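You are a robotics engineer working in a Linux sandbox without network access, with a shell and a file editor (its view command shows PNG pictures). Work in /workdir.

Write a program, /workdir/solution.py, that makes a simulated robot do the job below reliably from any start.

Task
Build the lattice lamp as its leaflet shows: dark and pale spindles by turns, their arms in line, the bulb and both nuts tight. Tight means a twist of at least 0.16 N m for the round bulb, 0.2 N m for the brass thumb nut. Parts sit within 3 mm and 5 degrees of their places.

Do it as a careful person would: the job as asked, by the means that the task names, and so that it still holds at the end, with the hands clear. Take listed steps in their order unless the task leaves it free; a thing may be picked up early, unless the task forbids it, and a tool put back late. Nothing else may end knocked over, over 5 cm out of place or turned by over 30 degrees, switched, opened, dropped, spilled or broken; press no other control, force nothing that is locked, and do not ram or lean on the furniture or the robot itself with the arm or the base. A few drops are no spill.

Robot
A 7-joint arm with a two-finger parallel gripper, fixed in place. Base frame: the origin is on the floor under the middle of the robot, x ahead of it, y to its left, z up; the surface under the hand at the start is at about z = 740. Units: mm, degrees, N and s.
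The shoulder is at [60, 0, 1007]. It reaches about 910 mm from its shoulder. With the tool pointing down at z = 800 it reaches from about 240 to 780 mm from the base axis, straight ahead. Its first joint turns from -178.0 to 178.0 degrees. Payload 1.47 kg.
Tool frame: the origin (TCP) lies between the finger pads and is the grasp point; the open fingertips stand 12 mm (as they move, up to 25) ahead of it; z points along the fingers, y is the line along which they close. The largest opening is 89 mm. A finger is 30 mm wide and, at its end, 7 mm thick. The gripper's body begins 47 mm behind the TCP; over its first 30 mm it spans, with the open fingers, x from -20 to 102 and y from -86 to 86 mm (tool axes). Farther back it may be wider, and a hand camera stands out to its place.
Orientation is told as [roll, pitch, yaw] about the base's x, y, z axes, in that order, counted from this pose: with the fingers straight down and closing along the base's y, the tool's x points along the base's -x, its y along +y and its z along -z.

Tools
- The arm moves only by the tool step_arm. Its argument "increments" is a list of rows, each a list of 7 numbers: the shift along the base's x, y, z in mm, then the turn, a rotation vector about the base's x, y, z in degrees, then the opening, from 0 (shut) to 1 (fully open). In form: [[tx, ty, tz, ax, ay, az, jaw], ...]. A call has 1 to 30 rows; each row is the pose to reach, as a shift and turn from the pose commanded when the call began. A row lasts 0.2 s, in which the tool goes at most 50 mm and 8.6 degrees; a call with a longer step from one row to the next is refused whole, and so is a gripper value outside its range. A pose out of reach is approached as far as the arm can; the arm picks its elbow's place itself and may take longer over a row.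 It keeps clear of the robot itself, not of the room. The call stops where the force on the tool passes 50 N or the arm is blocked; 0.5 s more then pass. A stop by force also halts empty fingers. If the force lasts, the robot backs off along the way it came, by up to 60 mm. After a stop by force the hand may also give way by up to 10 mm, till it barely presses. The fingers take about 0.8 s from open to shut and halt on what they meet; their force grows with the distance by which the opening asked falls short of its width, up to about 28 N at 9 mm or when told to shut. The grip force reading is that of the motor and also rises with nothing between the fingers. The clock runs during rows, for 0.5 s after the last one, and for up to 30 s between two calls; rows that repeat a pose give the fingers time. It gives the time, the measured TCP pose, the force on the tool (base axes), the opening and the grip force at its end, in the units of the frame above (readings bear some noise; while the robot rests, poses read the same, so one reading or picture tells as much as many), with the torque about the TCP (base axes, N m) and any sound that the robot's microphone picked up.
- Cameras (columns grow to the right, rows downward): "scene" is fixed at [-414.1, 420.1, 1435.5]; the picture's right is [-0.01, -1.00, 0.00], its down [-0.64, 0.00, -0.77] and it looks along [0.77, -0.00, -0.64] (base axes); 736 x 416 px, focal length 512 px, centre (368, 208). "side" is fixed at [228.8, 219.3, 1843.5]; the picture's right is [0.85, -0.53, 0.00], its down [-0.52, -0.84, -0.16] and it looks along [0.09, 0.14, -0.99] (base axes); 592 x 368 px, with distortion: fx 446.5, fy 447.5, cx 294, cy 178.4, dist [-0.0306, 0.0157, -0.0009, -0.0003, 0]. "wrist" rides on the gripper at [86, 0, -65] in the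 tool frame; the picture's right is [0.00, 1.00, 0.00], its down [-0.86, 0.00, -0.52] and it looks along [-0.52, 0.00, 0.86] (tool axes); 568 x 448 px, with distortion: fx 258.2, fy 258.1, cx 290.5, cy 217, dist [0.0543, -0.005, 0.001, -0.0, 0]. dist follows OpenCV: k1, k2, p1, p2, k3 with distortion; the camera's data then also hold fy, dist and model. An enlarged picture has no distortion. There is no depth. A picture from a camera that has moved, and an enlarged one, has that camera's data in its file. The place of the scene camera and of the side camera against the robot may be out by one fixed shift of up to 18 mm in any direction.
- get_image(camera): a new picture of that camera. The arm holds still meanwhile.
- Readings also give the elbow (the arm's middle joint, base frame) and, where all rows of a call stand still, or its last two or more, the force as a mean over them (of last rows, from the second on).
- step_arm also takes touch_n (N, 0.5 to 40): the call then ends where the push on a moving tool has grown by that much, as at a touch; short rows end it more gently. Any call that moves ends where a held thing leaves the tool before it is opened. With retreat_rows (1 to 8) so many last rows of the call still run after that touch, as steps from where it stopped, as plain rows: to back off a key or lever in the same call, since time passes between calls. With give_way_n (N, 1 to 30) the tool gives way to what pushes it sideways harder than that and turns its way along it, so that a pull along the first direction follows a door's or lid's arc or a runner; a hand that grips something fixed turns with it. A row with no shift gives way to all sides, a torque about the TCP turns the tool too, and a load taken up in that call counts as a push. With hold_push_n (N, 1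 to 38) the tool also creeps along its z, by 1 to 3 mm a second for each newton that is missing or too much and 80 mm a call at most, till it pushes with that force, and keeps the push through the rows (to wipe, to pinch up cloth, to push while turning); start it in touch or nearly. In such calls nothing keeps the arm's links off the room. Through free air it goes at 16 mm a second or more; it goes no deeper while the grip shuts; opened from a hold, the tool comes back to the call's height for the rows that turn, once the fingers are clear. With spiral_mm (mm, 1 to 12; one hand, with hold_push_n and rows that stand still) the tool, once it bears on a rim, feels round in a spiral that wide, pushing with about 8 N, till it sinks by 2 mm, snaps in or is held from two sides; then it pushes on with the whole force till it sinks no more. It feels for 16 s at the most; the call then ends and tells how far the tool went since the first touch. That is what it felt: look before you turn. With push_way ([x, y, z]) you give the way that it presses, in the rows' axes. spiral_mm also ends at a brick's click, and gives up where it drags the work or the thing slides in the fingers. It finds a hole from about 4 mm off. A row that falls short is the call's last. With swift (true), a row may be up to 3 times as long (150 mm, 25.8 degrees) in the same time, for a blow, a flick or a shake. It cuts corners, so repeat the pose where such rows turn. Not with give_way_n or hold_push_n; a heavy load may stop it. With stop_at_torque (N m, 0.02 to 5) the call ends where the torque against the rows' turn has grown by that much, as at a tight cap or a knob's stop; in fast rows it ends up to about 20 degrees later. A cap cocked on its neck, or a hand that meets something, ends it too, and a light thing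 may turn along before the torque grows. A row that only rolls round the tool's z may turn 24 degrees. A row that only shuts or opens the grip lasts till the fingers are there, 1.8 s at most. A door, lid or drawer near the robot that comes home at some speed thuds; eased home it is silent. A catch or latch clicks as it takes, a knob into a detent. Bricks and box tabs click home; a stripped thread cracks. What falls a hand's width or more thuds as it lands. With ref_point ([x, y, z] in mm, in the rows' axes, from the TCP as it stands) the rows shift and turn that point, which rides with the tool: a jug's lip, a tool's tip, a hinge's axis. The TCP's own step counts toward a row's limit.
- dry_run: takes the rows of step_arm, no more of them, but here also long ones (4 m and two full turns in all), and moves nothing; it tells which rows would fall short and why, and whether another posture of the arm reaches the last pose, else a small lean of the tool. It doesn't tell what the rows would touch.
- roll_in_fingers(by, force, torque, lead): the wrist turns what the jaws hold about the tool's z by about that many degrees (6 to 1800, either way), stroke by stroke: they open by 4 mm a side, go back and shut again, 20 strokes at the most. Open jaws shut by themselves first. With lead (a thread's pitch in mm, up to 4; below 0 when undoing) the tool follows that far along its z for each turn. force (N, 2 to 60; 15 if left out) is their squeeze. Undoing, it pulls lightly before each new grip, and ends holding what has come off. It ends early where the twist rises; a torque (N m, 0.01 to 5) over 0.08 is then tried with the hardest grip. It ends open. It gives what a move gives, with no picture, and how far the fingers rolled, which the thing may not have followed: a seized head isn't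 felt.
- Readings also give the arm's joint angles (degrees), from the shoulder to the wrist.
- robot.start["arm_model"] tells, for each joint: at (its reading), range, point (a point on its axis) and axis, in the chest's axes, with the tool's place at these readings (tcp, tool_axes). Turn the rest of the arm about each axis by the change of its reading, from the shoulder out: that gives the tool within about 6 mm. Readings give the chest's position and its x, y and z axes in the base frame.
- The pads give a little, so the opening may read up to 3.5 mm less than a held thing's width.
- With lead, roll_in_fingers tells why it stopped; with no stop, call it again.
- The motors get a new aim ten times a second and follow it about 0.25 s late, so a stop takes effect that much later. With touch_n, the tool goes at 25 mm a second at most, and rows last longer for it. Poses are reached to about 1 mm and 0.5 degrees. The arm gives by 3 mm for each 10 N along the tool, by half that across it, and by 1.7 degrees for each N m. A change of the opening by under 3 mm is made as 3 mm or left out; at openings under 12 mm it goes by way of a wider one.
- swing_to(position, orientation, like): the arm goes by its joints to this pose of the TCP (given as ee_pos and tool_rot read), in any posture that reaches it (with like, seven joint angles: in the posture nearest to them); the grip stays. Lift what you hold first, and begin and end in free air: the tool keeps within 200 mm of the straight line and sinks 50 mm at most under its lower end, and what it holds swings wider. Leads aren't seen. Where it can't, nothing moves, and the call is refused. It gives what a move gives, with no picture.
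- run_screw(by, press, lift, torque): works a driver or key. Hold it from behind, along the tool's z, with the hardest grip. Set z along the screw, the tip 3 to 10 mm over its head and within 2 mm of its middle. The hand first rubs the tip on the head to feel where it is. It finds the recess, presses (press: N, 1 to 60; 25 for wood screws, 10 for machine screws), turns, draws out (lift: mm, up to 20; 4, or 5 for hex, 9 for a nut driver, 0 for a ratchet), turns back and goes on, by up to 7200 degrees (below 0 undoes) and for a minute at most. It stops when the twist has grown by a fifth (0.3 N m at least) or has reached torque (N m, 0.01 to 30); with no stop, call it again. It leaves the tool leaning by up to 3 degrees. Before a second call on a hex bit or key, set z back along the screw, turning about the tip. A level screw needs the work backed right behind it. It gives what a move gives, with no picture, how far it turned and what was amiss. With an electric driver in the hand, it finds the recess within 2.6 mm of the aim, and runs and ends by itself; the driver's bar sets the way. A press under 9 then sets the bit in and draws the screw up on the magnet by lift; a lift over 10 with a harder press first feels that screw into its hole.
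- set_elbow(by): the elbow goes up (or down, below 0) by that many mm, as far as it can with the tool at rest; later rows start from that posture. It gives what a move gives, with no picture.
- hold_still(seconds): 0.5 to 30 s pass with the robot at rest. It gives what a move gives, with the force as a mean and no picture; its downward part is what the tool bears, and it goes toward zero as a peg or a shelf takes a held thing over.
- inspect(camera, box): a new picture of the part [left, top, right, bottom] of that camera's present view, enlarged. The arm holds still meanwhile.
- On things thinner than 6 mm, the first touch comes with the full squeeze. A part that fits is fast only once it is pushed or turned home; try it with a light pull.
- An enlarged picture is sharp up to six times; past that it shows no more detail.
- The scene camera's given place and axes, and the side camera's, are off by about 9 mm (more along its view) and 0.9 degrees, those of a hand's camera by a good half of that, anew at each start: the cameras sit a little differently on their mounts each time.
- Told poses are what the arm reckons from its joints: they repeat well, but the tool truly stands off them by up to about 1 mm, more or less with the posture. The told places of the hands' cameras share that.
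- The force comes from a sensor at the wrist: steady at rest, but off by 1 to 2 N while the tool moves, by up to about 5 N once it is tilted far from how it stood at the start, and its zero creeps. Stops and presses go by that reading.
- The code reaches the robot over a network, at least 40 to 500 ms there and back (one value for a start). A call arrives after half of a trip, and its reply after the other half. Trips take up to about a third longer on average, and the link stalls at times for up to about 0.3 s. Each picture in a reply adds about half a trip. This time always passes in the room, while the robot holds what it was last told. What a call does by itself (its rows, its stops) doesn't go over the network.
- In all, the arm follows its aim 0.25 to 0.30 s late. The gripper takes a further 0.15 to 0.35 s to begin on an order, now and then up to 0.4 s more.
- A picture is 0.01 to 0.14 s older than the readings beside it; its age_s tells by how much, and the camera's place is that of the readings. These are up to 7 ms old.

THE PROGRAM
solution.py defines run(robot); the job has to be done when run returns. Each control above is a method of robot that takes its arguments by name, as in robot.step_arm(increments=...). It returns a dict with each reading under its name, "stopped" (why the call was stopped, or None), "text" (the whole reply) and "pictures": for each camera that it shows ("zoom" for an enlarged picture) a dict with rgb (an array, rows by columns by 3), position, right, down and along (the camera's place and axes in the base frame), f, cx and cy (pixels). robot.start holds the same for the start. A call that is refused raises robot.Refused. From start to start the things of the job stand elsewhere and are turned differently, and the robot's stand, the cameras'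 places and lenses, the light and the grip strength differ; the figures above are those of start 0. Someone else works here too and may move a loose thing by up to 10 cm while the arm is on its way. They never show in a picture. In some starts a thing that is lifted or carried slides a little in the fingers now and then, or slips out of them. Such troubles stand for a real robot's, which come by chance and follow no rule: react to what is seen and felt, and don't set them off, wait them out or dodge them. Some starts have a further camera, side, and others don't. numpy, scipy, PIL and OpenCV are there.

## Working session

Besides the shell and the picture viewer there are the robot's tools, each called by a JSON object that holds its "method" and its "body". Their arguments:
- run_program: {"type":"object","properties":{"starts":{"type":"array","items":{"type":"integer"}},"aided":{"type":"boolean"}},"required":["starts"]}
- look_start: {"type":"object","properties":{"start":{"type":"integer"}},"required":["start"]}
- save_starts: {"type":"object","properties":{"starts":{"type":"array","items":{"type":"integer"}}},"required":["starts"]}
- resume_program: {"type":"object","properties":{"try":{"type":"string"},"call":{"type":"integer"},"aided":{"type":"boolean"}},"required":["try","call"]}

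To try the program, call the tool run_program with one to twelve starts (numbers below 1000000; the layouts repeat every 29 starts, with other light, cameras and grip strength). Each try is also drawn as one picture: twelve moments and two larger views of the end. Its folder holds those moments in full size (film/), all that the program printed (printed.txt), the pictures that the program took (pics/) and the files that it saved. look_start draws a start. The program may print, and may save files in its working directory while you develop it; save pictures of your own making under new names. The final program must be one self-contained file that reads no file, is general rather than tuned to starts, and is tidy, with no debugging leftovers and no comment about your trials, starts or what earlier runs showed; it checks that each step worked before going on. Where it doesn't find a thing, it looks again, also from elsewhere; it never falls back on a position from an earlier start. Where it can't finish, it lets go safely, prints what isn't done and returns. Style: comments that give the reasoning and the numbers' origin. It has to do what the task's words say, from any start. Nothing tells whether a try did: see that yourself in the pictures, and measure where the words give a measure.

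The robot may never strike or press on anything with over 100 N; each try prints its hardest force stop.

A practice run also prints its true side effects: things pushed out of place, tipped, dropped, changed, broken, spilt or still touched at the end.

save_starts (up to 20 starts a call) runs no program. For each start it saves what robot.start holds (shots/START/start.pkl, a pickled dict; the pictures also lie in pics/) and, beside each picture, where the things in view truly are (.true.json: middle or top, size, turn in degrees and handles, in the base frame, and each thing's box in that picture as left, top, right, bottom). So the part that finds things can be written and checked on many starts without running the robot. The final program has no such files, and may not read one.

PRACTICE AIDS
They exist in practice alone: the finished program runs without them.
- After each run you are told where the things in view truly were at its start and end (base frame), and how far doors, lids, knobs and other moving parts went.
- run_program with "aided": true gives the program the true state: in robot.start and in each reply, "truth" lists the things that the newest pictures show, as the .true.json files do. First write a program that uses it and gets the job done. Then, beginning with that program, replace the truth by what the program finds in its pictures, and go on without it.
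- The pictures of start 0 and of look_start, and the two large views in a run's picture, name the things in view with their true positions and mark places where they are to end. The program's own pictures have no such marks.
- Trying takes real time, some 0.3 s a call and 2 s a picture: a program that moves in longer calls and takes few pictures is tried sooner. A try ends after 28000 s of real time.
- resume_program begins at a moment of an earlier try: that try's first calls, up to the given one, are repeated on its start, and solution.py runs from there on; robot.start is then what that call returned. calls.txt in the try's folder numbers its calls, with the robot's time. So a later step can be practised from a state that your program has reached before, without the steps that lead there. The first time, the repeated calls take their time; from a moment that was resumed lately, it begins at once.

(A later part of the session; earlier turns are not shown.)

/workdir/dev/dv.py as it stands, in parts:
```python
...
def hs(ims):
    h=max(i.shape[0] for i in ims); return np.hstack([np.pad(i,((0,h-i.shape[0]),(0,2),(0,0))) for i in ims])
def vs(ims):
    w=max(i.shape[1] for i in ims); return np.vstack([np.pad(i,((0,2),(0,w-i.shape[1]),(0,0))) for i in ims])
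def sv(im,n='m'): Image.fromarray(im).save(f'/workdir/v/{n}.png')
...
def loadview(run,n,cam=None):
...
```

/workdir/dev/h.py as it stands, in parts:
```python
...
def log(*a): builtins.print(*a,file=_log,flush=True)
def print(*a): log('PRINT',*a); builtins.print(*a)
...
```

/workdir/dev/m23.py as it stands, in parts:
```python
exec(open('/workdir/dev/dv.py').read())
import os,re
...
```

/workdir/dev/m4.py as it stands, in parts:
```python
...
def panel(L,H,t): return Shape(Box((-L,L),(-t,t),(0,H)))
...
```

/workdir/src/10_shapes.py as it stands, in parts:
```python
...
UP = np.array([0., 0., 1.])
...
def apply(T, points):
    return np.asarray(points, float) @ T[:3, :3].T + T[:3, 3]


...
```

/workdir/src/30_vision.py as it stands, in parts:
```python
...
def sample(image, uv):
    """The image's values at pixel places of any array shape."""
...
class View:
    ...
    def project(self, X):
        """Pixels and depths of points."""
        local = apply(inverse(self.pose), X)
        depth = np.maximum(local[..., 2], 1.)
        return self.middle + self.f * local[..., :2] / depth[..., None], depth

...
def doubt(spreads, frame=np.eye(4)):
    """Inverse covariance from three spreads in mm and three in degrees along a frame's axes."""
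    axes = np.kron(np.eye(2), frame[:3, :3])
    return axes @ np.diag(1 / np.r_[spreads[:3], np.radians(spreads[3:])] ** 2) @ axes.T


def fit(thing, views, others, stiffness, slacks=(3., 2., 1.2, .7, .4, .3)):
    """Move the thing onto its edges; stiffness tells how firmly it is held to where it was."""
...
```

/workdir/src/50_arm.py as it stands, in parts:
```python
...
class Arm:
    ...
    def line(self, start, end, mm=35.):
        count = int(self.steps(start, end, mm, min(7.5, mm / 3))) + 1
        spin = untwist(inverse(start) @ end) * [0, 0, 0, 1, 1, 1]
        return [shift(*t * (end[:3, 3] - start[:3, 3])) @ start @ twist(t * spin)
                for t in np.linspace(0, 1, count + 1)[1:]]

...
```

View /workdir/v/m.png

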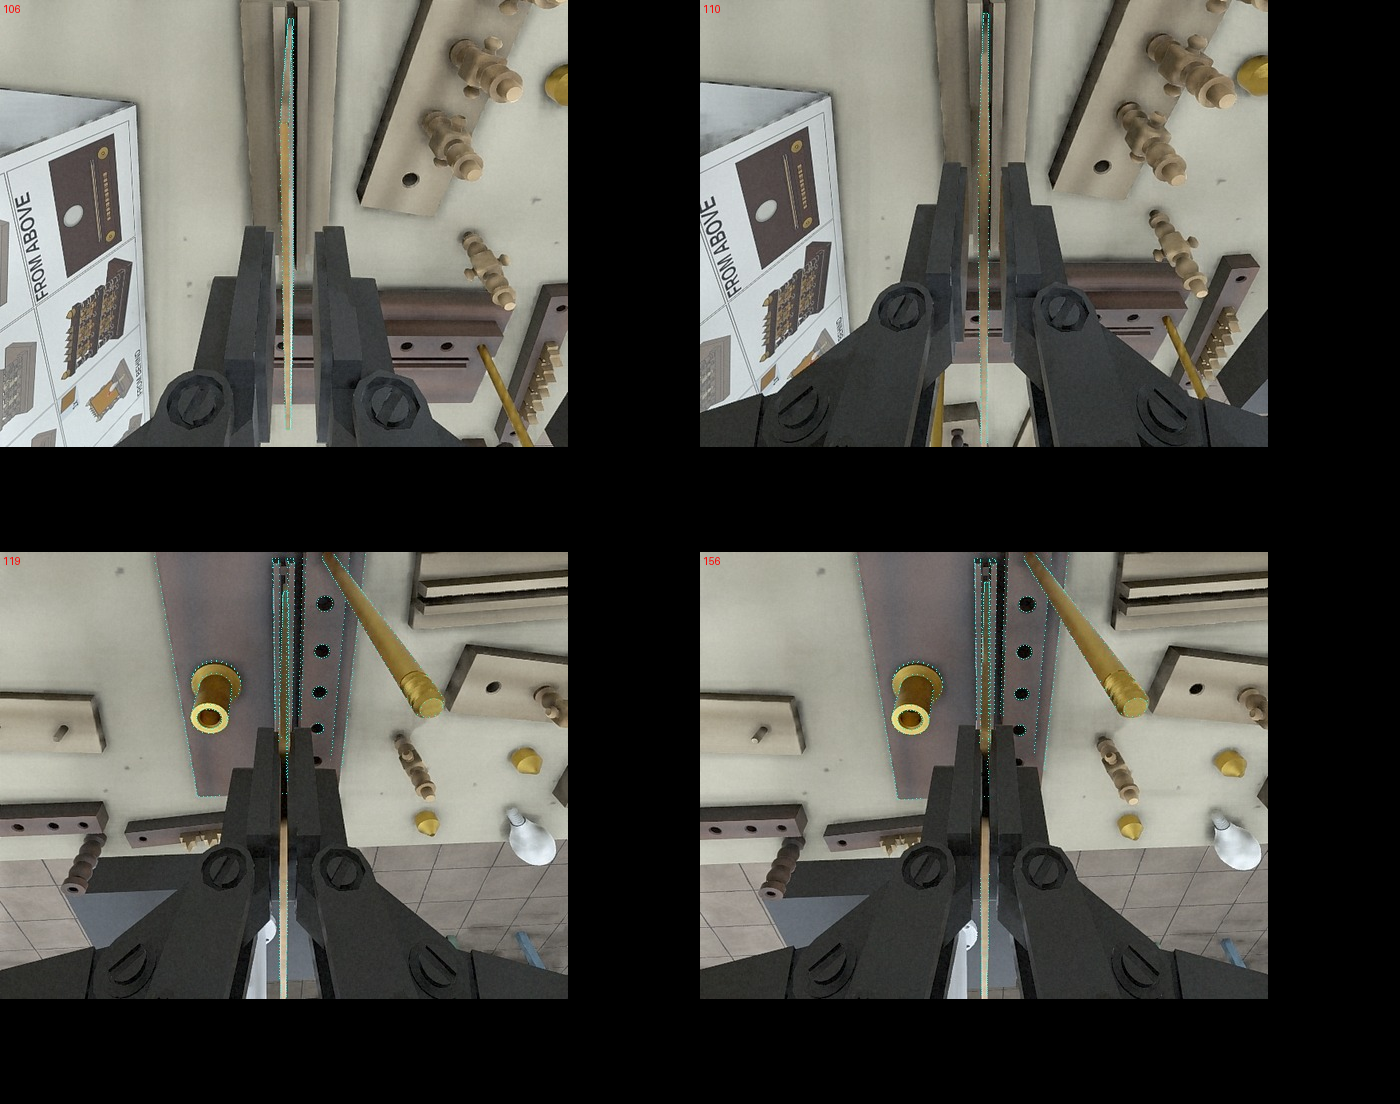

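```bash
cd /workdir && cat dev/dv.py | head -60
```

```text
import sys, glob, pickle, time, json
sys.path.insert(0,'/workdir/dev')
from PIL import Image
import functools
for _f in sorted(glob.glob('/workdir/src/*.py')): exec(compile(open(_f).read(),_f,'exec'))
if 'finger_screen' not in globals():
    @functools.lru_cache(None)
    def finger_screen(w): return Shape(*[Box((-17,17),sorted((s*(w/2-1),s*(w/2+14))),(-45,27)) for s in (1,-1)])
    SHAPES={}
_C=Camera
def Camera():
    c=_C.__new__(_C); c.mount=shift(86,0,-65)@turn('z',90)@turn('x',-31.13); c.error=np.eye(4); c.table_tone=np.array([5.05,.03,.12],np.float32); return c
def oldview(p,cam):
    T=np.eye(4); T[:3,:3]=p['R']; T[:3,3]=p['p']; return View(p,T,p['width'],cam)
def overlay(view,things,others=(),s=2,crop=True,gamma=.7,pad=12):
    im=cv2.resize((255*(view.rgb/255.)**gamma).astype('uint8'),None,fx=s,fy=s,interpolation=cv2.INTER_CUBIC); al=[]
    for t in things:
        X,n=view.outline(t.shape,t.pose,[o for o in others if o is not t]); uv=(view.project(X)[0]+.5)*s-.5; al.append(uv)
        for u in uv: cv2.circle(im,(int(round(u[0])),int(round(u[1]))),1 if s>1.5 else 0,(0,255,255),-1)
    if crop and sum(map(len,al)):
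        al=np.vstack(al); lo=np.maximum(al.min(0)-pad*s,0).astype(int); hi=(al.max(0)+pad*s).astype(int); im=im[lo[1]:hi[1],lo[0]:hi[0]]
    return im
def hs(ims):
    h=max(i.shape[0] for i in ims); return np.hstack([np.pad(i,((0,h-i.shape[0]),(0,2),(0,0))) for i in ims])
def vs(ims):
    w=max(i.shape[1] for i in ims); return np.vstack([np.pad(i,((0,2),(0,w-i.shape[1]),(0,0))) for i in ims])
def sv(im,n='m'): Image.fromarray(im).save(f'/workdir/v/{n}.png')
def show(T): return np.r_[T[:3,3].round(1), Rotation.from_matrix(T[:3,:3]).as_euler('xyz',degrees=True).round(2)].tolist()
def tune(build,dims,thing,views,others=(),steps=(1.,.5,.25,.1),fixed=(),refit=None):
    "coordinate search of dims on a sharp edge score"
    def score():
        thing.shape=SHAPES[thing.kind]=build(**dims); tot=0;n=0
        for v in views:
            X,nn=v.outline(thing.shape,thing.pose,others,gap=3.)
            if len(X)<3: continue
            o,s,sg=v.nearest_edges(X,nn,slack); tot+=(s*(np.exp(-.5*(o/sg)**2)-.4)).sum()
        return tot
    for st in steps:
        slack=max(st*.9,.25)
        for rep in range(2):
            for k in dims:
                if k in fixed: continue
                x=dims[k]; c=[]
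                for d in (-1,-.5,0,.5,1):
                    dims[k]=x+d*st; c.append((score(),-abs(d),dims[k]))
                dims[k]=round(max(c)[2],3)
            score()
            if refit: refit(slack)
    return dims
np.set_printoptions(suppress=True,precision=2,linewidth=170)
def onz(v,uv,z):
    r=v.ray(np.array(uv,float)); e=v.pose[:3,3]; return e+r*(z-e[2])/r[2]
def tri(*pairs):
    A=np.zeros((3,3));b=np.zeros(3)
    for v,uv in pairs:
        r=unit(v.ray(np.array(uv,float))); M=np.eye(3)-np.outer(r,r); A+=M; b+=M@v.pose[:3,3]
    return np.linalg.solve(A,b)
def truth(s):
    tr=json.load(open(f'/workdir/shots/{s}/pics/000_scene.true.json')); return tr if isinstance(tr,list) else tr['things']
STARTS=(1,2,4,8,10,13,14,17,18,19)
```

```bash
cd /workdir && sed -n 60,100p dev/dv.py; cat > dev/t18.py <<'EOF'
exec(open('/workdir/dev/dv.py').read())
import re
ims=[]
for f in sorted(glob.glob('/workdir/runs/02[1-8]_*/log.txt')):
    for m in re.finditer(r'^along panel (\d+) .*axes \[([-0-9.]+)',open(f).read(),re.M):
        run=f.split('/')[-2]; n=int(m[1])
        v,things,d=loadview(run,n)[:3]
        p=things[d['held']]
        end=apply(p.pose,np.outer(np.arange(-70.,70.,.5),UP)+[89.8,0,0])
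        xs=apply(p.pose,[[89.8+x,0,0] for x in (-5,0,5)]); uv=v.project(xs)[0]; c=uv[1].round().astype(int)
        im=np.pad((255*(v.rgb/255.)**.6).astype('uint8'),((60,60),(60,60),(0,0)))[c[1]+60-30:c[1]+60+60,c[0]+60-14:c[0]+60+14]
        im=cv2.resize(im,None,fx=4.5,fy=4.5,interpolation=cv2.INTER_CUBIC)
        for u in uv: y=int((u[1]-c[1]+30+.5)*4.5); cv2.line(im,(0,y),(12,y),(0,255,255))
        cv2.putText(im,run[1:3]+'s'+run[9:]+' '+m[2],(2,12),0,.45,(255,0,0)); ims.append(im)
sv(vs([hs(ims[k:k+11]) for k in range(0,len(ims),11)]))
EOF
python3 dev/t18.py
```

```text
STARTS=(1,2,4,8,10,13,14,17,18,19)
def loadworld(s):
    L=pickle.load(open(f'/workdir/runs/007_start{s}/log.pkl','rb')); cam=Camera(); th,ol,cam.error,cam.table_tone=pickle.load(open(f'/workdir/dev/world{s}.pkl','rb'))
    tb=Table(cam); tb.things=[Thing(*x) for x in th]; tb.plinth=tb.things[0]; tb.outline=ol
    return tb,[oldview(p,cam) for p in L[:20]]
def loadview(run,n,cam=None):
    d=pickle.load(open(sorted(glob.glob(f'/workdir/runs/*{run}'))[-1]+f'/v/{n}.pkl','rb'))
    if cam is None: cam=Camera(); cam.error=d['error']; cam.mount=d.get('mount',cam.mount); cam.table_tone=d['tone']
    if d['pic']['rgb'].ndim<3: d['pic']['rgb']=cv2.imdecode(d['pic']['rgb'],1)
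    v=View(d['pic'],d['tool'],d['opening'],cam); v.d=d
    v.things=[Thing(k,T) for k,T,b in d['things']]
    for t,x in zip(v.things,d['things']): t.place=x[2][0] if isinstance(x[2],tuple) else x[2]
    v.held=None if d['held'] is None else v.things[d['held']]
    return v
def loadside(run,n):
    p=pickle.load(open(sorted(glob.glob(f'/workdir/runs/*{run}'))[-1]+f'/v/{n}s.pkl','rb')); return View(p,shift(0,0,5000),50,Camera())Traceback (most recent call last):
  File "/workdir/dev/t18.py", line 7, in <module>
    v,things,d=loadview(run,n)[:3]
               ~~~~~~~~~~~~~~~^^^^
TypeError: 'View' object is not subscriptable
```

```bash
cd /workdir && sed -i 's/v,things,d=loadview(run,n)\[:3\]/v=loadview(run,n)/; s/p=things\[d\[.held.\]\]/p=v.held/' dev/t18.py && python3 dev/t18.py
```

```text
(no output)
```

View /workdir/v/m.png

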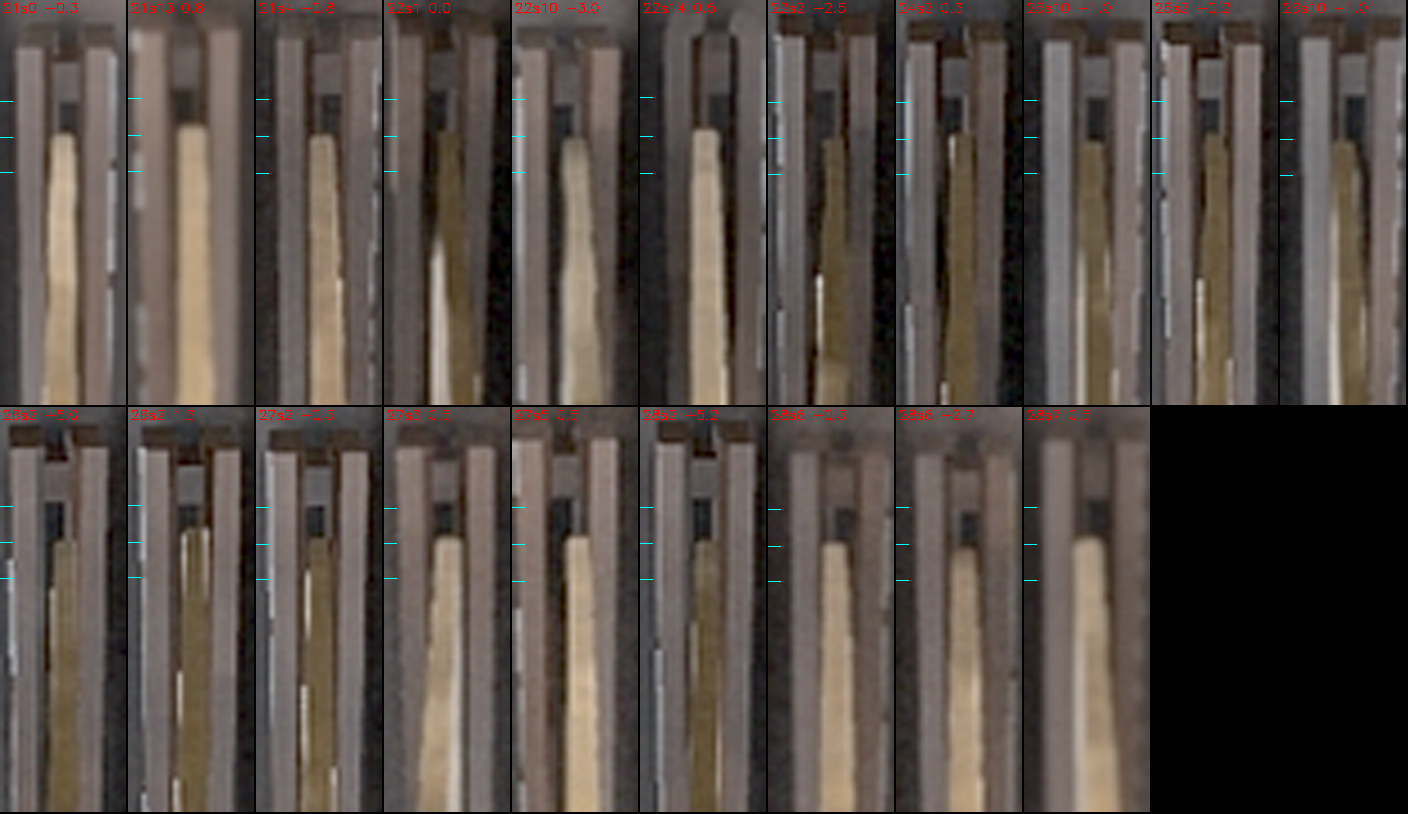

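```bash
cd /workdir && grep -n "tone" src/30_vision.py | head; cat > dev/t18.py <<'EOF'
exec(open('/workdir/dev/dv.py').read())
import re
for f in sorted(glob.glob('/workdir/runs/02[1-8]_*/log.txt')):
    for m in re.finditer(r'^along panel (\d+) .*axes \[([-0-9.]+)',open(f).read(),re.M):
        run=f.split('/')[-2]; n=int(m[1])
        v=loadview(run,n); panel=v.held
        fit(panel, [v], [t for t in v.things if t is not panel], doubt([.02, 1.5, .02, 1., .02, .02], panel.pose), (2., 1.2, .7, .5, .4, .3))
        heights=np.arange(-70.,70.,.5)
        end=apply(panel.pose,np.outer(heights,UP)+[89.8,0,0]); tone=sample(v.tone,v.project(end)[0])
        y=tone[:,2]; ref=np.median(y[heights>45])
        out=[heights[np.cumsum((y>ref-d)-.5).argmin()] for d in (.15,.25,.35)]
        k=np.convolve(y,np.r_[np.ones(20),-np.ones(20)],'same')[20:-20]
        print(run[1:],m[2],out,heights[20+k.argmax()],f'ref {ref:.2f}',y[::20].round(2))
EOF
python3 dev/t18.py
```

```text
62:        self.tone = cv2.GaussianBlur(np.dstack([(r + g + b) / 3, r - g, g - b]), (0, 0), .8)
63:        gx, gy = (cv2.Sobel(self.tone, cv2.CV_32F, *d) / 8 for d in ((1, 0), (0, 1)))
139:            tone = self.tone - self.camera.table_tone
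140:            odds = {key: np.exp(-.5 * (((tone - np.float32(mean)) / np.float32(spread)) ** 2).sum(axis=2))
258:        self.table_tone = np.array([5.05, .03, .12], np.float32)    # the beige top in average light
261:        """Take the table's tone in this light: the commonest one near the usual."""
262:        tones = np.vstack([view.tone[::6, ::6].reshape(-1, 3) for view in views])
264:            near = (np.abs(tones - self.table_tone) < width * np.array([.3, .04, .05])).all(axis=1)
266:                self.table_tone = np.median(tones[near], axis=0)
21_start0 -0.3 [np.float64(-3.5), np.float64(-64.5), np.float64(-70.0)] -4.0 ref 0.28 [0.02 0.04 0.13 0.06 0.03 0.02 0.01 0.16 0.21 0.22 0.22 0.25 0.26 0.29]
21_start13 0.8 [np.float64(-9.5), np.float64(-67.0), np.float64(-70.0)] -9.0 ref 0.33 [0.06 0.09 0.09 0.07 0.07 0.12 0.17 0.22 0.26 0.28 0.3  0.32 0.32 0.33]
21_start4 -0.8 [np.float64(-4.0), np.float64(-63.0), np.float64(-70.0)] -3.5 ref 0.29 [0.02 0.05 0.07 0.04 0.03 0.03 0.03 0.18 0.22 0.25 0.26 0.28 0.28 0.3 ]
22_start1 0.0 [np.float64(0.0), np.float64(-2.5), np.float64(-7.0)] -1.0 ref 0.41 [ 0.01  0.07  0.2   0.04  0.03 -0.02  0.02  0.25  0.38  0.4   0.39  0.46  0.41  0.46]
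22_start10 -3.0 [np.float64(-1.5), np.float64(-70.0), np.float64(-70.0)] 0.0 ref 0.22 [0.01 0.   0.04 0.03 0.02 0.03 0.03 0.11 0.18 0.19 0.17 0.21 0.2  0.22]
22_start14 0.5 [np.float64(-56.5), np.float64(-70.0), np.float64(-70.0)] -7.0 ref 0.23 [0.01 0.04 0.09 0.1  0.08 0.05 0.08 0.15 0.18 0.2  0.19 0.21 0.22 0.24]
22_start2 -2.5 [np.float64(6.5), np.float64(1.0), np.float64(-2.5)] 0.5 ref 0.45 [0.04 0.19 0.05 0.03 0.02 0.04 0.04 0.17 0.32 0.32 0.37 0.39 0.43 0.43]
24_start2 0.3 [np.float64(0.5), np.float64(-3.5), np.float64(-7.5)] -2.5 ref 0.39 [0.05 0.06 0.16 0.03 0.04 0.02 0.02 0.23 0.32 0.35 0.36 0.39 0.44 0.39]
25_start10 -1.0 [np.float64(1.5), np.float64(-1.0), np.float64(-70.0)] 1.0 ref 0.35 [ 0.06  0.13  0.14  0.01 -0.01  0.02 -0.01  0.13  0.33  0.37  0.35  0.35  0.37  0.33]
25_start2 -0.2 [np.float64(1.0), np.float64(-2.5), np.float64(-12.0)] -0.5 ref 0.42 [0.02 0.03 0.12 0.04 0.   0.02 0.08 0.23 0.37 0.32 0.37 0.39 0.42 0.39]
26_start10 -1.0 [np.float64(1.0), np.float64(-1.5), np.float64(-70.0)] 0.0 ref 0.35 [ 0.05  0.18  0.06  0.01 -0.01  0.02 -0.03  0.15  0.3   0.31  0.31  0.32  0.34  0.37]
26_start2 -5.0 [np.float64(4.0), np.float64(-1.0), np.float64(-56.0)] -1.0 ref 0.40 [0.01 0.03 0.06 0.05 0.09 0.02 0.03 0.16 0.25 0.28 0.31 0.31 0.38 0.39]
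26_start2 1.3 [np.float64(-5.0), np.float64(-9.0), np.float64(-12.5)] -8.5 ref 0.42 [-0.02  0.05  0.12  0.03  0.   -0.    0.14  0.35  0.38  0.37  0.41  0.4   0.42  0.43]
27_start2 -0.3 [np.float64(1.0), np.float64(-3.0), np.float64(-7.5)] -1.5 ref 0.41 [ 0.01  0.09  0.14  0.01 -0.01 -0.01  0.03  0.23  0.37  0.36  0.38  0.38  0.4   0.42]
27_start3 0.5 [np.float64(-8.5), np.float64(-70.0), np.float64(-70.0)] -8.0 ref 0.28 [0.05 0.06 0.1  0.07 0.08 0.08 0.09 0.18 0.2  0.23 0.27 0.27 0.27 0.28]
27_start5 0.5 [np.float64(-6.0), np.float64(-70.0), np.float64(-70.0)] -6.5 ref 0.29 [0.06 0.11 0.15 0.09 0.08 0.03 0.04 0.18 0.24 0.23 0.23 0.25 0.27 0.3 ]
28_start2 -5.2 [np.float64(13.5), np.float64(-1.0), np.float64(-4.0)] -2.5 ref 0.42 [-0.03  0.08  0.04  0.01  0.01  0.   -0.04  0.19  0.24  0.33  0.36  0.43  0.42  0.39]
28_start6 -0.3 [np.float64(-3.0), np.float64(-70.0), np.float64(-70.0)] -3.5 ref 0.28 [0.09 0.05 0.13 0.11 0.1  0.07 0.01 0.16 0.21 0.24 0.23 0.25 0.27 0.29]
28_start6 -2.7 [np.float64(-2.5), np.float64(-70.0), np.float64(-70.0)] -3.0 ref 0.28 [ 0.04  0.1   0.11  0.09  0.08  0.04 -0.01  0.18  0.23  0.24  0.23  0.26  0.27  0.29]
28_start7 0.5 [np.float64(-6.5), np.float64(-70.0), np.float64(-70.0)] -6.0 ref 0.28 [0.08 0.08 0.11 0.11 0.09 0.08 0.06 0.18 0.22 0.24 0.23 0.25 0.27 0.28]
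```

```bash
cd /workdir && cat src/40_search.py
```

```text
# ---------------------------------------------------------------------------
# Finding things: colours that agree across many pictures give guesses, edges decide.
# ---------------------------------------------------------------------------
class Mosaic:
    """The pictures' colours, projected onto level planes and averaged."""
    CELL = 3.

    def __init__(self, views, middle, reach):
        self.views = [(view, view.unhidden()) for view in views]
        self.corner = np.asarray(middle[:2]) - reach
        self.count = int(2 * reach / self.CELL)
        self.layers = {}

    def places(self, rows, columns):
        return self.corner + self.CELL * np.stack([columns, rows], -1)

    def cells_in(self, corners):
        cells = ((np.asarray(corners)[:, :2] - self.corner) / self.CELL).astype(np.int32)
        return cv2.fillConvexPoly(np.zeros((self.count,) * 2, np.uint8), cv2.convexHull(cells), 1) > 0

    def layer(self, colour, height):
        """The chance of the colour in each cell at this height over the table."""
        height = 6 * round(height / 6)
        if (colour, height) not in self.layers:
            total = np.zeros((self.count, self.count, 2), np.float32)
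            for view, mask in self.views:
                back = inverse(view.pose)
                plane = np.c_[self.CELL * back[:3, :2], apply(back, [*self.corner, TABLE + height])]
                lens = np.array([[view.f, 0, view.middle[0]], [0, view.f, view.middle[1]], [0, 0, 1]])
                # Slanting rays count less, and those near the horizon not at all.
                ys, xs = np.ogrid[:mask.shape[0], :mask.shape[1]]
                x, y = np.float32((xs - view.middle[0]) / view.f), np.float32((ys - view.middle[1]) / view.f)
                down = -view.pose[2, :3].astype(np.float32)
                weight = mask * np.maximum((down[0] * x + down[1] * y + down[2]) / np.sqrt(1 + x * x + y * y) - .35, 0)
                total += cv2.warpPerspective(np.dstack([view.colour(colour) * weight, weight]), lens @ plane,
                                             total.shape[:2], flags=cv2.INTER_LINEAR | cv2.WARP_INVERSE_MAP)
            self.layers[colour, height] = np.pad(total[..., 0] / (total[..., 1] + .05), 90)
        return self.layers[colour, height]

    def mean(self, colour, P):
        """For each cell, the colour's mean over points given from that cell of the table."""
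        total = np.zeros((self.count, self.count), np.float32)
        for x, y, z in P:
            row, column = 90 + round(y / self.CELL), 90 + round(x / self.CELL)
            total += self.layer(colour, z)[row:row + self.count, column:column + self.count]
        return total / len(P)

    def guesses(self, kind, attitudes, allowed):
        """The likeliest poses: the thing's colours are there, and its main colour is not beside it."""
        main = SHAPES[kind].solids[0].colour
        best, which = np.zeros(allowed.shape, np.float32), np.zeros(allowed.shape, int)
        for k, attitude in enumerate(attitudes):
            inside, beside = probes(SHAPES[kind], attitude)
            score = sum((1. if colour == main else .4) * self.mean(colour, P) for colour, P in inside.items())
            score -= .8 * self.mean(main, beside)
            which[score > best] = k
            best = np.maximum(best, score)
        best *= allowed
        apart = 2 * int(SHAPES[kind].radius / 12) + 5
        peaks = np.argwhere((best == ndimage.maximum_filter(best, apart)) & (best > min(.3, .6 * best.max())))
        peaks = sorted(map(tuple, peaks), key=lambda cell: -best[cell])
        return [(shift(*self.places(*cell), TABLE) @ attitudes[which[cell]], best[cell]) for cell in peaks]


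def probes(shape, pose):
    """Points well inside each material of a shape, and points level with the main one's beside it."""
    step = np.clip(shape.radius / 6, 6., 30.)
    inside = {}
    for solid in shape.solids:
        core = np.maximum(solid.half - 3., 0.) * ([0, 0, 1] if isinstance(solid, Lathe) else 1)
        P = np.stack(np.meshgrid(*[spaced(-h, h, step) for h in core]), -1).reshape(-1, 3)
        if isinstance(solid, Box) and solid.half[2] < 12:
            P[:, 2] = solid.half[2]
        inside.setdefault(solid.colour, []).append(apply(pose @ solid.at, P))
    main = shape.solids[0]
    start, ways = inside[main.colour][0], circle(1., 0., 1.)[0]
    walk = start[:, None, None] + ways[:, None] * np.arange(4., 36., 3.)[:, None]
    sides = ConvexHull(apply(pose @ main.at, main.skin(step))[:, :2]).equations
    out = (walk[..., :2] @ sides[:, :2].T + sides[:, 2]).max(axis=-1) > 4.5
    beside = np.take_along_axis(walk, out.argmax(axis=2)[..., None, None], 2)[out.any(axis=2)][:, 0]
    return {colour: thinned(np.vstack(P), step) for colour, P in inside.items()}, thinned(beside, 1.5 * step)


def resting(kind):
    """Ways in which a thing may rest; each is a list of poses about its centre's place on the table."""
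    def lying(lean, height, turns=360):
        return [shift(z=height) @ turn('z', yaw) @ turn('y', lean) @ shift(*-SHAPES[kind].centre) @ roll
                for yaw in range(0, turns, 15)]

    roll = turn('z', 90) if 'spindle' in kind else np.eye(4)        # a lying spindle has its arms level
    if 'spindle' in kind:
        return [[shift(z=5)], lying(90, 9, 180) + lying(72, 20) + lying(90, 29, 180)]
    if kind == 'post':
        return [[shift(z=5)], lying(90, 12, 180) + lying(74, 20) + lying(60, 26) + lying(90, 31, 180)]
    if kind == 'bulb':
        return [[shift(z=HOLDER_FLOOR)], lying(70, 18)]
    if kind == 'nut':
        return [[np.eye(4)]]
    return [[turn('z', yaw) @ shift(*-SHAPES[kind].centre[:2])
             for yaw in range(0, 360 if kind in ('plinth', 'leaflet') else 180, 4)]]


def laid_flat(thing):
    """For a thing that lies about flat on the table, the pose in which it lies quite flat."""
    lean, height, leeway = (70.4, 17.9, 12.) if thing.kind == 'bulb' else (90., thing.shape.solids[0].half[0], 6.)
    rise = TABLE + height - thing.centre[2]
    if abs(thing.lean - lean) < leeway and abs(rise) < leeway * 2 / 3:
        return moved(thing, np.r_[0, 0, rise, unit(np.cross(UP, thing.pose[:3, 2])) * np.radians(lean - thing.lean)])
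    return None


def nearest_views(views, thing, count=7):
    """The pictures that show most of the thing, and from nearest."""
    marks = apply(thing.pose, thing.shape.skin[::max(1, len(thing.shape.skin) // 20)])
    worth = [view.clear(marks, ()).mean() * view.f / np.linalg.norm(view.pose[:3, 3] - thing.centre) for view in views]
    return [views[k] for k in np.argsort(worth)[::-1][:count] if worth[k] > 0]


def overlap(a, b):
    """Whether two things reach into each other, further than a tenon into its hole."""
    if np.linalg.norm(a.centre - b.centre) > a.shape.radius + b.shape.radius:
        return False
    return any((q.shape.distance(apply(inverse(q.pose) @ p.pose, p.shape.skin)) < 0).mean() > .2
               for p, q in ((a, b), (b, a)))


LEVEL = doubt([8, 8, .3, .1, .1, 6])        # for a thing that rests on something level
FREE = doubt([6, 6, 4, 12, 12, 12])


class Table:
    """What is known of the things on the table."""

    def __init__(self, camera):
        self.camera = camera
        self.things = []
        self.plinth = None
        self.outline = None
        self.rejected = []      # what the last search took for a missing thing, but could not bear out
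        self.refuted = []       # what a close look showed not to be there

    def all(self, kind):
        return [thing for thing in self.things if thing.kind == kind]

    def loose(self, kind):
        return [thing for thing in self.all(kind) if not thing.place]

    def missing(self, kind):
        return KIT[kind] - len(self.all(kind))

    def others(self, *these):
        return [thing for thing in self.things if thing not in these]

    def over_plinth(self, point, margin=0.):
        return (np.abs(apply(inverse(self.plinth.pose), point)[:2]) < self.plinth.shape.solids[0].half[:2] + margin).all()

    def hints(self, kinds):
        """A few spots, well apart, where a missing thing of these kinds may be."""
        spots = []
        for thing in self.rejected:
            if thing.kind in kinds and self.missing(thing.kind) and not any(overlap(thing, other) for other in self.things):
                spots += [thing.centre] * all(np.linalg.norm(thing.centre - spot) > 80. for spot in spots)
        return spots[:3]

    def find_plinth(self, views, middle):
        """The plinth is the largest dark thing; seen from several sides it also shows how the camera sits."""
        self.camera.balance(views)
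        mosaic = Mosaic(views, middle, 700.)
        tried = []
        for pose, _ in mosaic.guesses('plinth', resting('plinth')[0], np.ones((mosaic.count,) * 2))[:3]:
            for flip in (0, 180):
                self.camera.error, plinth = np.eye(4), Thing('plinth', pose @ turn('z', flip))
                near = nearest_views(views, plinth, 14)
                self.camera.calibrate([(plinth, near, (), doubt([20, 20, .5, .05, .05, 6]))],
                                      np.repeat([14, 10, 7, 5, 3, 2, 1], 3))
                tried.append((match(plinth, near, ())[0], self.camera.error, plinth))
            if max(trial[0] for trial in tried) > .6:
                break
        score, self.camera.error, plinth = max(tried, key=lambda trial: trial[0], default=(0, np.eye(4), None))
        self.plinth = plinth if score > .45 else None
        return score

    def calibrate(self, views, finger_views):
        """The fingers fix where the camera sits, things far apart on the table fix where it points."""
        sightings = [(thing, nearest_views(views, thing, 14), self.others(thing), doubt([20, 20, .5, .05, .05, 6]))
                     for thing in self.things if thing.kind in ('plinth', 'middle rail', 'top rail', 'rack')]
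        self.camera.calibrate(sightings + finger_sightings(finger_views), (2, 2, 1.5, 1.5, 1, 1, .7, .5, .4, .3))

    def on_top(self, points):
        """How far inside the table's edge the points are."""
        return np.array([cv2.pointPolygonTest(self.outline, (float(x), float(y)), True) for x, y in points[:, :2]])

    def seat(self, thing):
        """Put an upright thing down on what is under it, or into the hole there."""
        height = 0.
        for base in self.things:
            x, y, _ = apply(inverse(base.pose), thing.pose[:3, 3])
            half = base.shape.solids[0].half
            if base.kind in ('rack', 'pegs', 'holder', 'plinth') and abs(x) < half[0] and abs(y) < half[1]:
                height = 2 * half[2]
                if base.kind == 'rack' and 'spindle' in thing.kind:
                    height -= TENON
        height = {'panel': STAND_FLOOR, 'bulb': HOLDER_FLOOR}.get(thing.kind, height)      # these stand in a groove or hole only
        thing.pose = shift(*thing.pose[:2, 3], TABLE + height) @ turn('z', bearing(thing.pose[:3, 0]))

    def settle(self, thing, views, reach, leans=()):
        """Fit a thing whose place is known to within the reach; tells how well its edges then agree."""
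        others, views = self.others(thing), nearest_views(views, thing)
        upright = thing.lean < 20
        turns = (0,) if upright else (-10, 0, 10)
        if upright and 'spindle' in thing.kind:
            turns = range(0, 180, 15)
        elif thing.shape.radius > 100 and reach > 10:
            turns = range(-12, 13, 3)
        if upright:
            self.seat(thing)
        poses = [moved(thing, np.radians([0, 0, 0, 0, 0, yaw])) for yaw in turns]
        poses += [shift(*thing.centre[:2], TABLE) @ pose for pose in leans
                  if abs(unit(pose[:2, 2]) @ unit(thing.pose[:2, 2])) > .95]
        best_of(thing, poses, grid(reach, max(1.5, reach / 7)), views, others, max(1.2, reach / 7))
        if upright:
            self.seat(thing)
        slacks = (6, 4) * (reach > 10) + (3, 2, 1.5, 1, .7, .5)
        fit(thing, views, others, LEVEL if upright and thing.kind != 'panel' else FREE, slacks)
        if laid_flat(thing) is not None:
            thing.pose = laid_flat(thing)
            fit(thing, views, others, LEVEL, (1.5, 1., .7, .5))
        return match(thing, views, others)[0]

    def find_arms(self, spindle, views):
        """Turn a standing spindle so that most of its edges are borne out: its arms then add to them."""
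        others = self.others(spindle)
        trials = [Thing(spindle.kind, spindle.pose @ turn('z', yaw)) for yaw in range(0, 180, 10)]
        spindle.pose = max(trials, key=lambda trial: evidence(trial, views, others)).pose
        fit(spindle, views, others, LEVEL, (1., .7, .5, .4, .3))

    def find_lean(self, panel, views):
        """A groove lets the panel lean by 3.5 degrees either way, and a fit may take one face's edges for the other's."""
        others, foot = self.others(panel), shift(*panel.pose[:3, 3]) @ turn('z', bearing(panel.pose[:3, 0]))
        trials = [Thing('panel', foot @ turn('x', lean)) for lean in (-3.5, -1.7, 0., 1.7, 3.5)]
        for trial in trials:
            fit(trial, views, others, FREE, (2., 1.5, 1., .7, .4, .3))
        panel.pose = max(trials, key=lambda trial: match(trial, views, others)[0]).pose

    def find_edge(self, mosaic):
        """The table is the rectangle round the larger patches of its colour."""
        top = ndimage.binary_opening(mosaic.layer('table', 0)[90:-90, 90:-90] > .7, iterations=4)
        labels = ndimage.label(top)[0]
        areas = np.bincount(labels[top])
        cells = np.argwhere(np.isin(labels, np.flatnonzero(areas > .1 * areas.max())))
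        self.outline = cv2.boxPoints(cv2.minAreaRect(mosaic.places(*cells.T).astype(np.float32)))

    def credible(self, thing, edges, score, close):
        """Real things score over 0.05 from afar and show half of their edges from close by."""
        if not self.missing(thing.kind) or any(overlap(thing, other) for other in self.things):
            return False
        doubted = any(other.kind == thing.kind and overlap(thing, other) for other in self.refuted)
        return score > .05 and (edges > .5 if close else not doubted)

    def recognise(self, views, middle, reach):
        """Look within the reach of a point for whatever of the kit is not known."""
        mosaic = Mosaic(views, middle, reach)
        if self.outline is None:
            self.find_edge(mosaic)
        self.rejected = []
        for kinds in (('leaflet', 'top rail', 'middle rail', 'rack', 'pegs'), ('panel', 'holder'),
                      ('bulb', 'nut', 'post', 'dark spindle', 'pale spindle')):
            trials = [trial for kind in kinds if self.missing(kind) for trial in self.trials(kind, mosaic, views)]
            for score, edges, thing in sorted(trials, key=lambda trial: -trial[0]):
                if self.credible(thing, edges, score, reach < 300.):
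                    if 'spindle' in thing.kind and thing.lean < 20:
                        self.find_arms(thing, nearest_views(views, thing))
                    self.things.append(thing)
                else:
                    self.rejected.append(thing)
        # What the panel and the bulb stand in is largely hidden by them.
        for kind, base, turns in (('panel', 'stand', [0]), ('bulb', 'holder', range(0, 180, 6))):
            for thing in self.all(kind):
                known = [other for other in self.all(base) if np.linalg.norm((other.pose - thing.pose)[:2, 3]) < 15.]
                if thing.lean < 20 and not known and not self.over_plinth(thing.centre):
                    under = Thing(base, shift(*thing.pose[:2, 3], TABLE) @ turn('z', bearing(thing.pose[:3, 0])))
                    best_of(under, [under.pose @ turn('z', yaw) for yaw in turns], np.zeros((1, 3)),
                            nearest_views(views, under), self.things, 2.)
                    self.things = self.others(*self.all(base)) + [under]

    def trials(self, kind, mosaic, views):
        """Things of this kind where its colours are, each with a score from its colours and edges."""
        allowed = ndimage.binary_dilation(mosaic.cells_in(self.outline), iterations=3)
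        allowed &= np.linalg.norm(mosaic.places(*np.indices(allowed.shape)), axis=-1) < 1020.      # the arm's reach
        for leaflet in self.all('leaflet'):     # its drawings would pass for parts, its corners for the bulb
            rim = 35 * (kind == 'bulb')
            allowed &= ~mosaic.cells_in(apply(leaflet.pose, [[x, y, 0] for x in (-210 - rim, 210 + rim) for y in (-rim, 400)]))
        for attitudes in resting(kind):
            guesses = ((Thing(kind, pose), colour) for pose, colour in mosaic.guesses(kind, attitudes, allowed))
            free = (guess for guess in guesses if not any(overlap(guess[0], other) for other in self.things))
            for thing, colour in itertools.islice(free, 2 * KIT[kind] + 2):
                reach = {'leaflet': 36., 'panel': 28.}.get(kind, 6.)
                edges = self.settle(thing, views, reach, attitudes if thing.lean > 20 else ())
                yield edges * edges * colour, edges, thing

    def review(self, views, middle, reach):
        """Forget the loose things that are gone from their places, and look for all that is missing."""
        gone = []
        for thing in self.others(self.plinth):
            if not thing.place and thing.kind in KIT and np.linalg.norm((thing.centre - middle)[:2]) < reach:
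                share, count = match(thing, nearest_views(views, thing), self.others(thing))
                gone += [thing] * bool(count > 60 and share < (.55 if reach < 300. else .4))
        self.things = self.others(*gone)
        self.recognise(views, middle, reach + 100.)
        for thing in gone:      # what is only in the way is safer kept than forgotten
            self.things += [thing] * (thing.kind not in PARTS and self.missing(thing.kind) > 0)

    def follow_plinth(self, views):
        """Fit the plinth anew, and look for it in its surroundings if it has been moved."""
        plinth, near = self.plinth, nearest_views(views, self.plinth, 10)
        if self.refit(plinth, near, LEVEL, (4, 3, 2, 1, .7, .5))[0] > .45:
            return
        mosaic = Mosaic(views, plinth.centre, 300.)
        for pose, _ in mosaic.guesses('plinth', resting('plinth')[0], np.ones((mosaic.count,) * 2))[:2]:
            found = Thing('plinth', pose @ turn('z', 180. * (pose[:3, 0] @ plinth.pose[:3, 0] < 0)))
            fit(found, near, (), doubt([20, 20, .3, .1, .1, 6]), np.repeat([14, 10, 7, 5, 3, 2, 1], 2))
            if match(found, near, ())[0] > match(plinth, near, ())[0] + .1:
                self.move(plinth, found.pose)

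    def move(self, base, pose):
        """What is built on the plinth goes with it."""
        change = pose @ inverse(base.pose)
        for thing in self.things:
            if thing is base or base is self.plinth and thing.place:
                thing.pose = change @ thing.pose

    def refit(self, base, views, stiffness, slacks=(2., 1.2, .7, .4, .3)):
        """Fit the plinth or a thing that carries others; tells how well its edges then agree."""
        seen, others = Thing(base.kind, base.pose), self.others(base)
        fit(seen, views, others, stiffness, slacks)
        self.move(base, seen.pose)
        return match(base, views, others)
```

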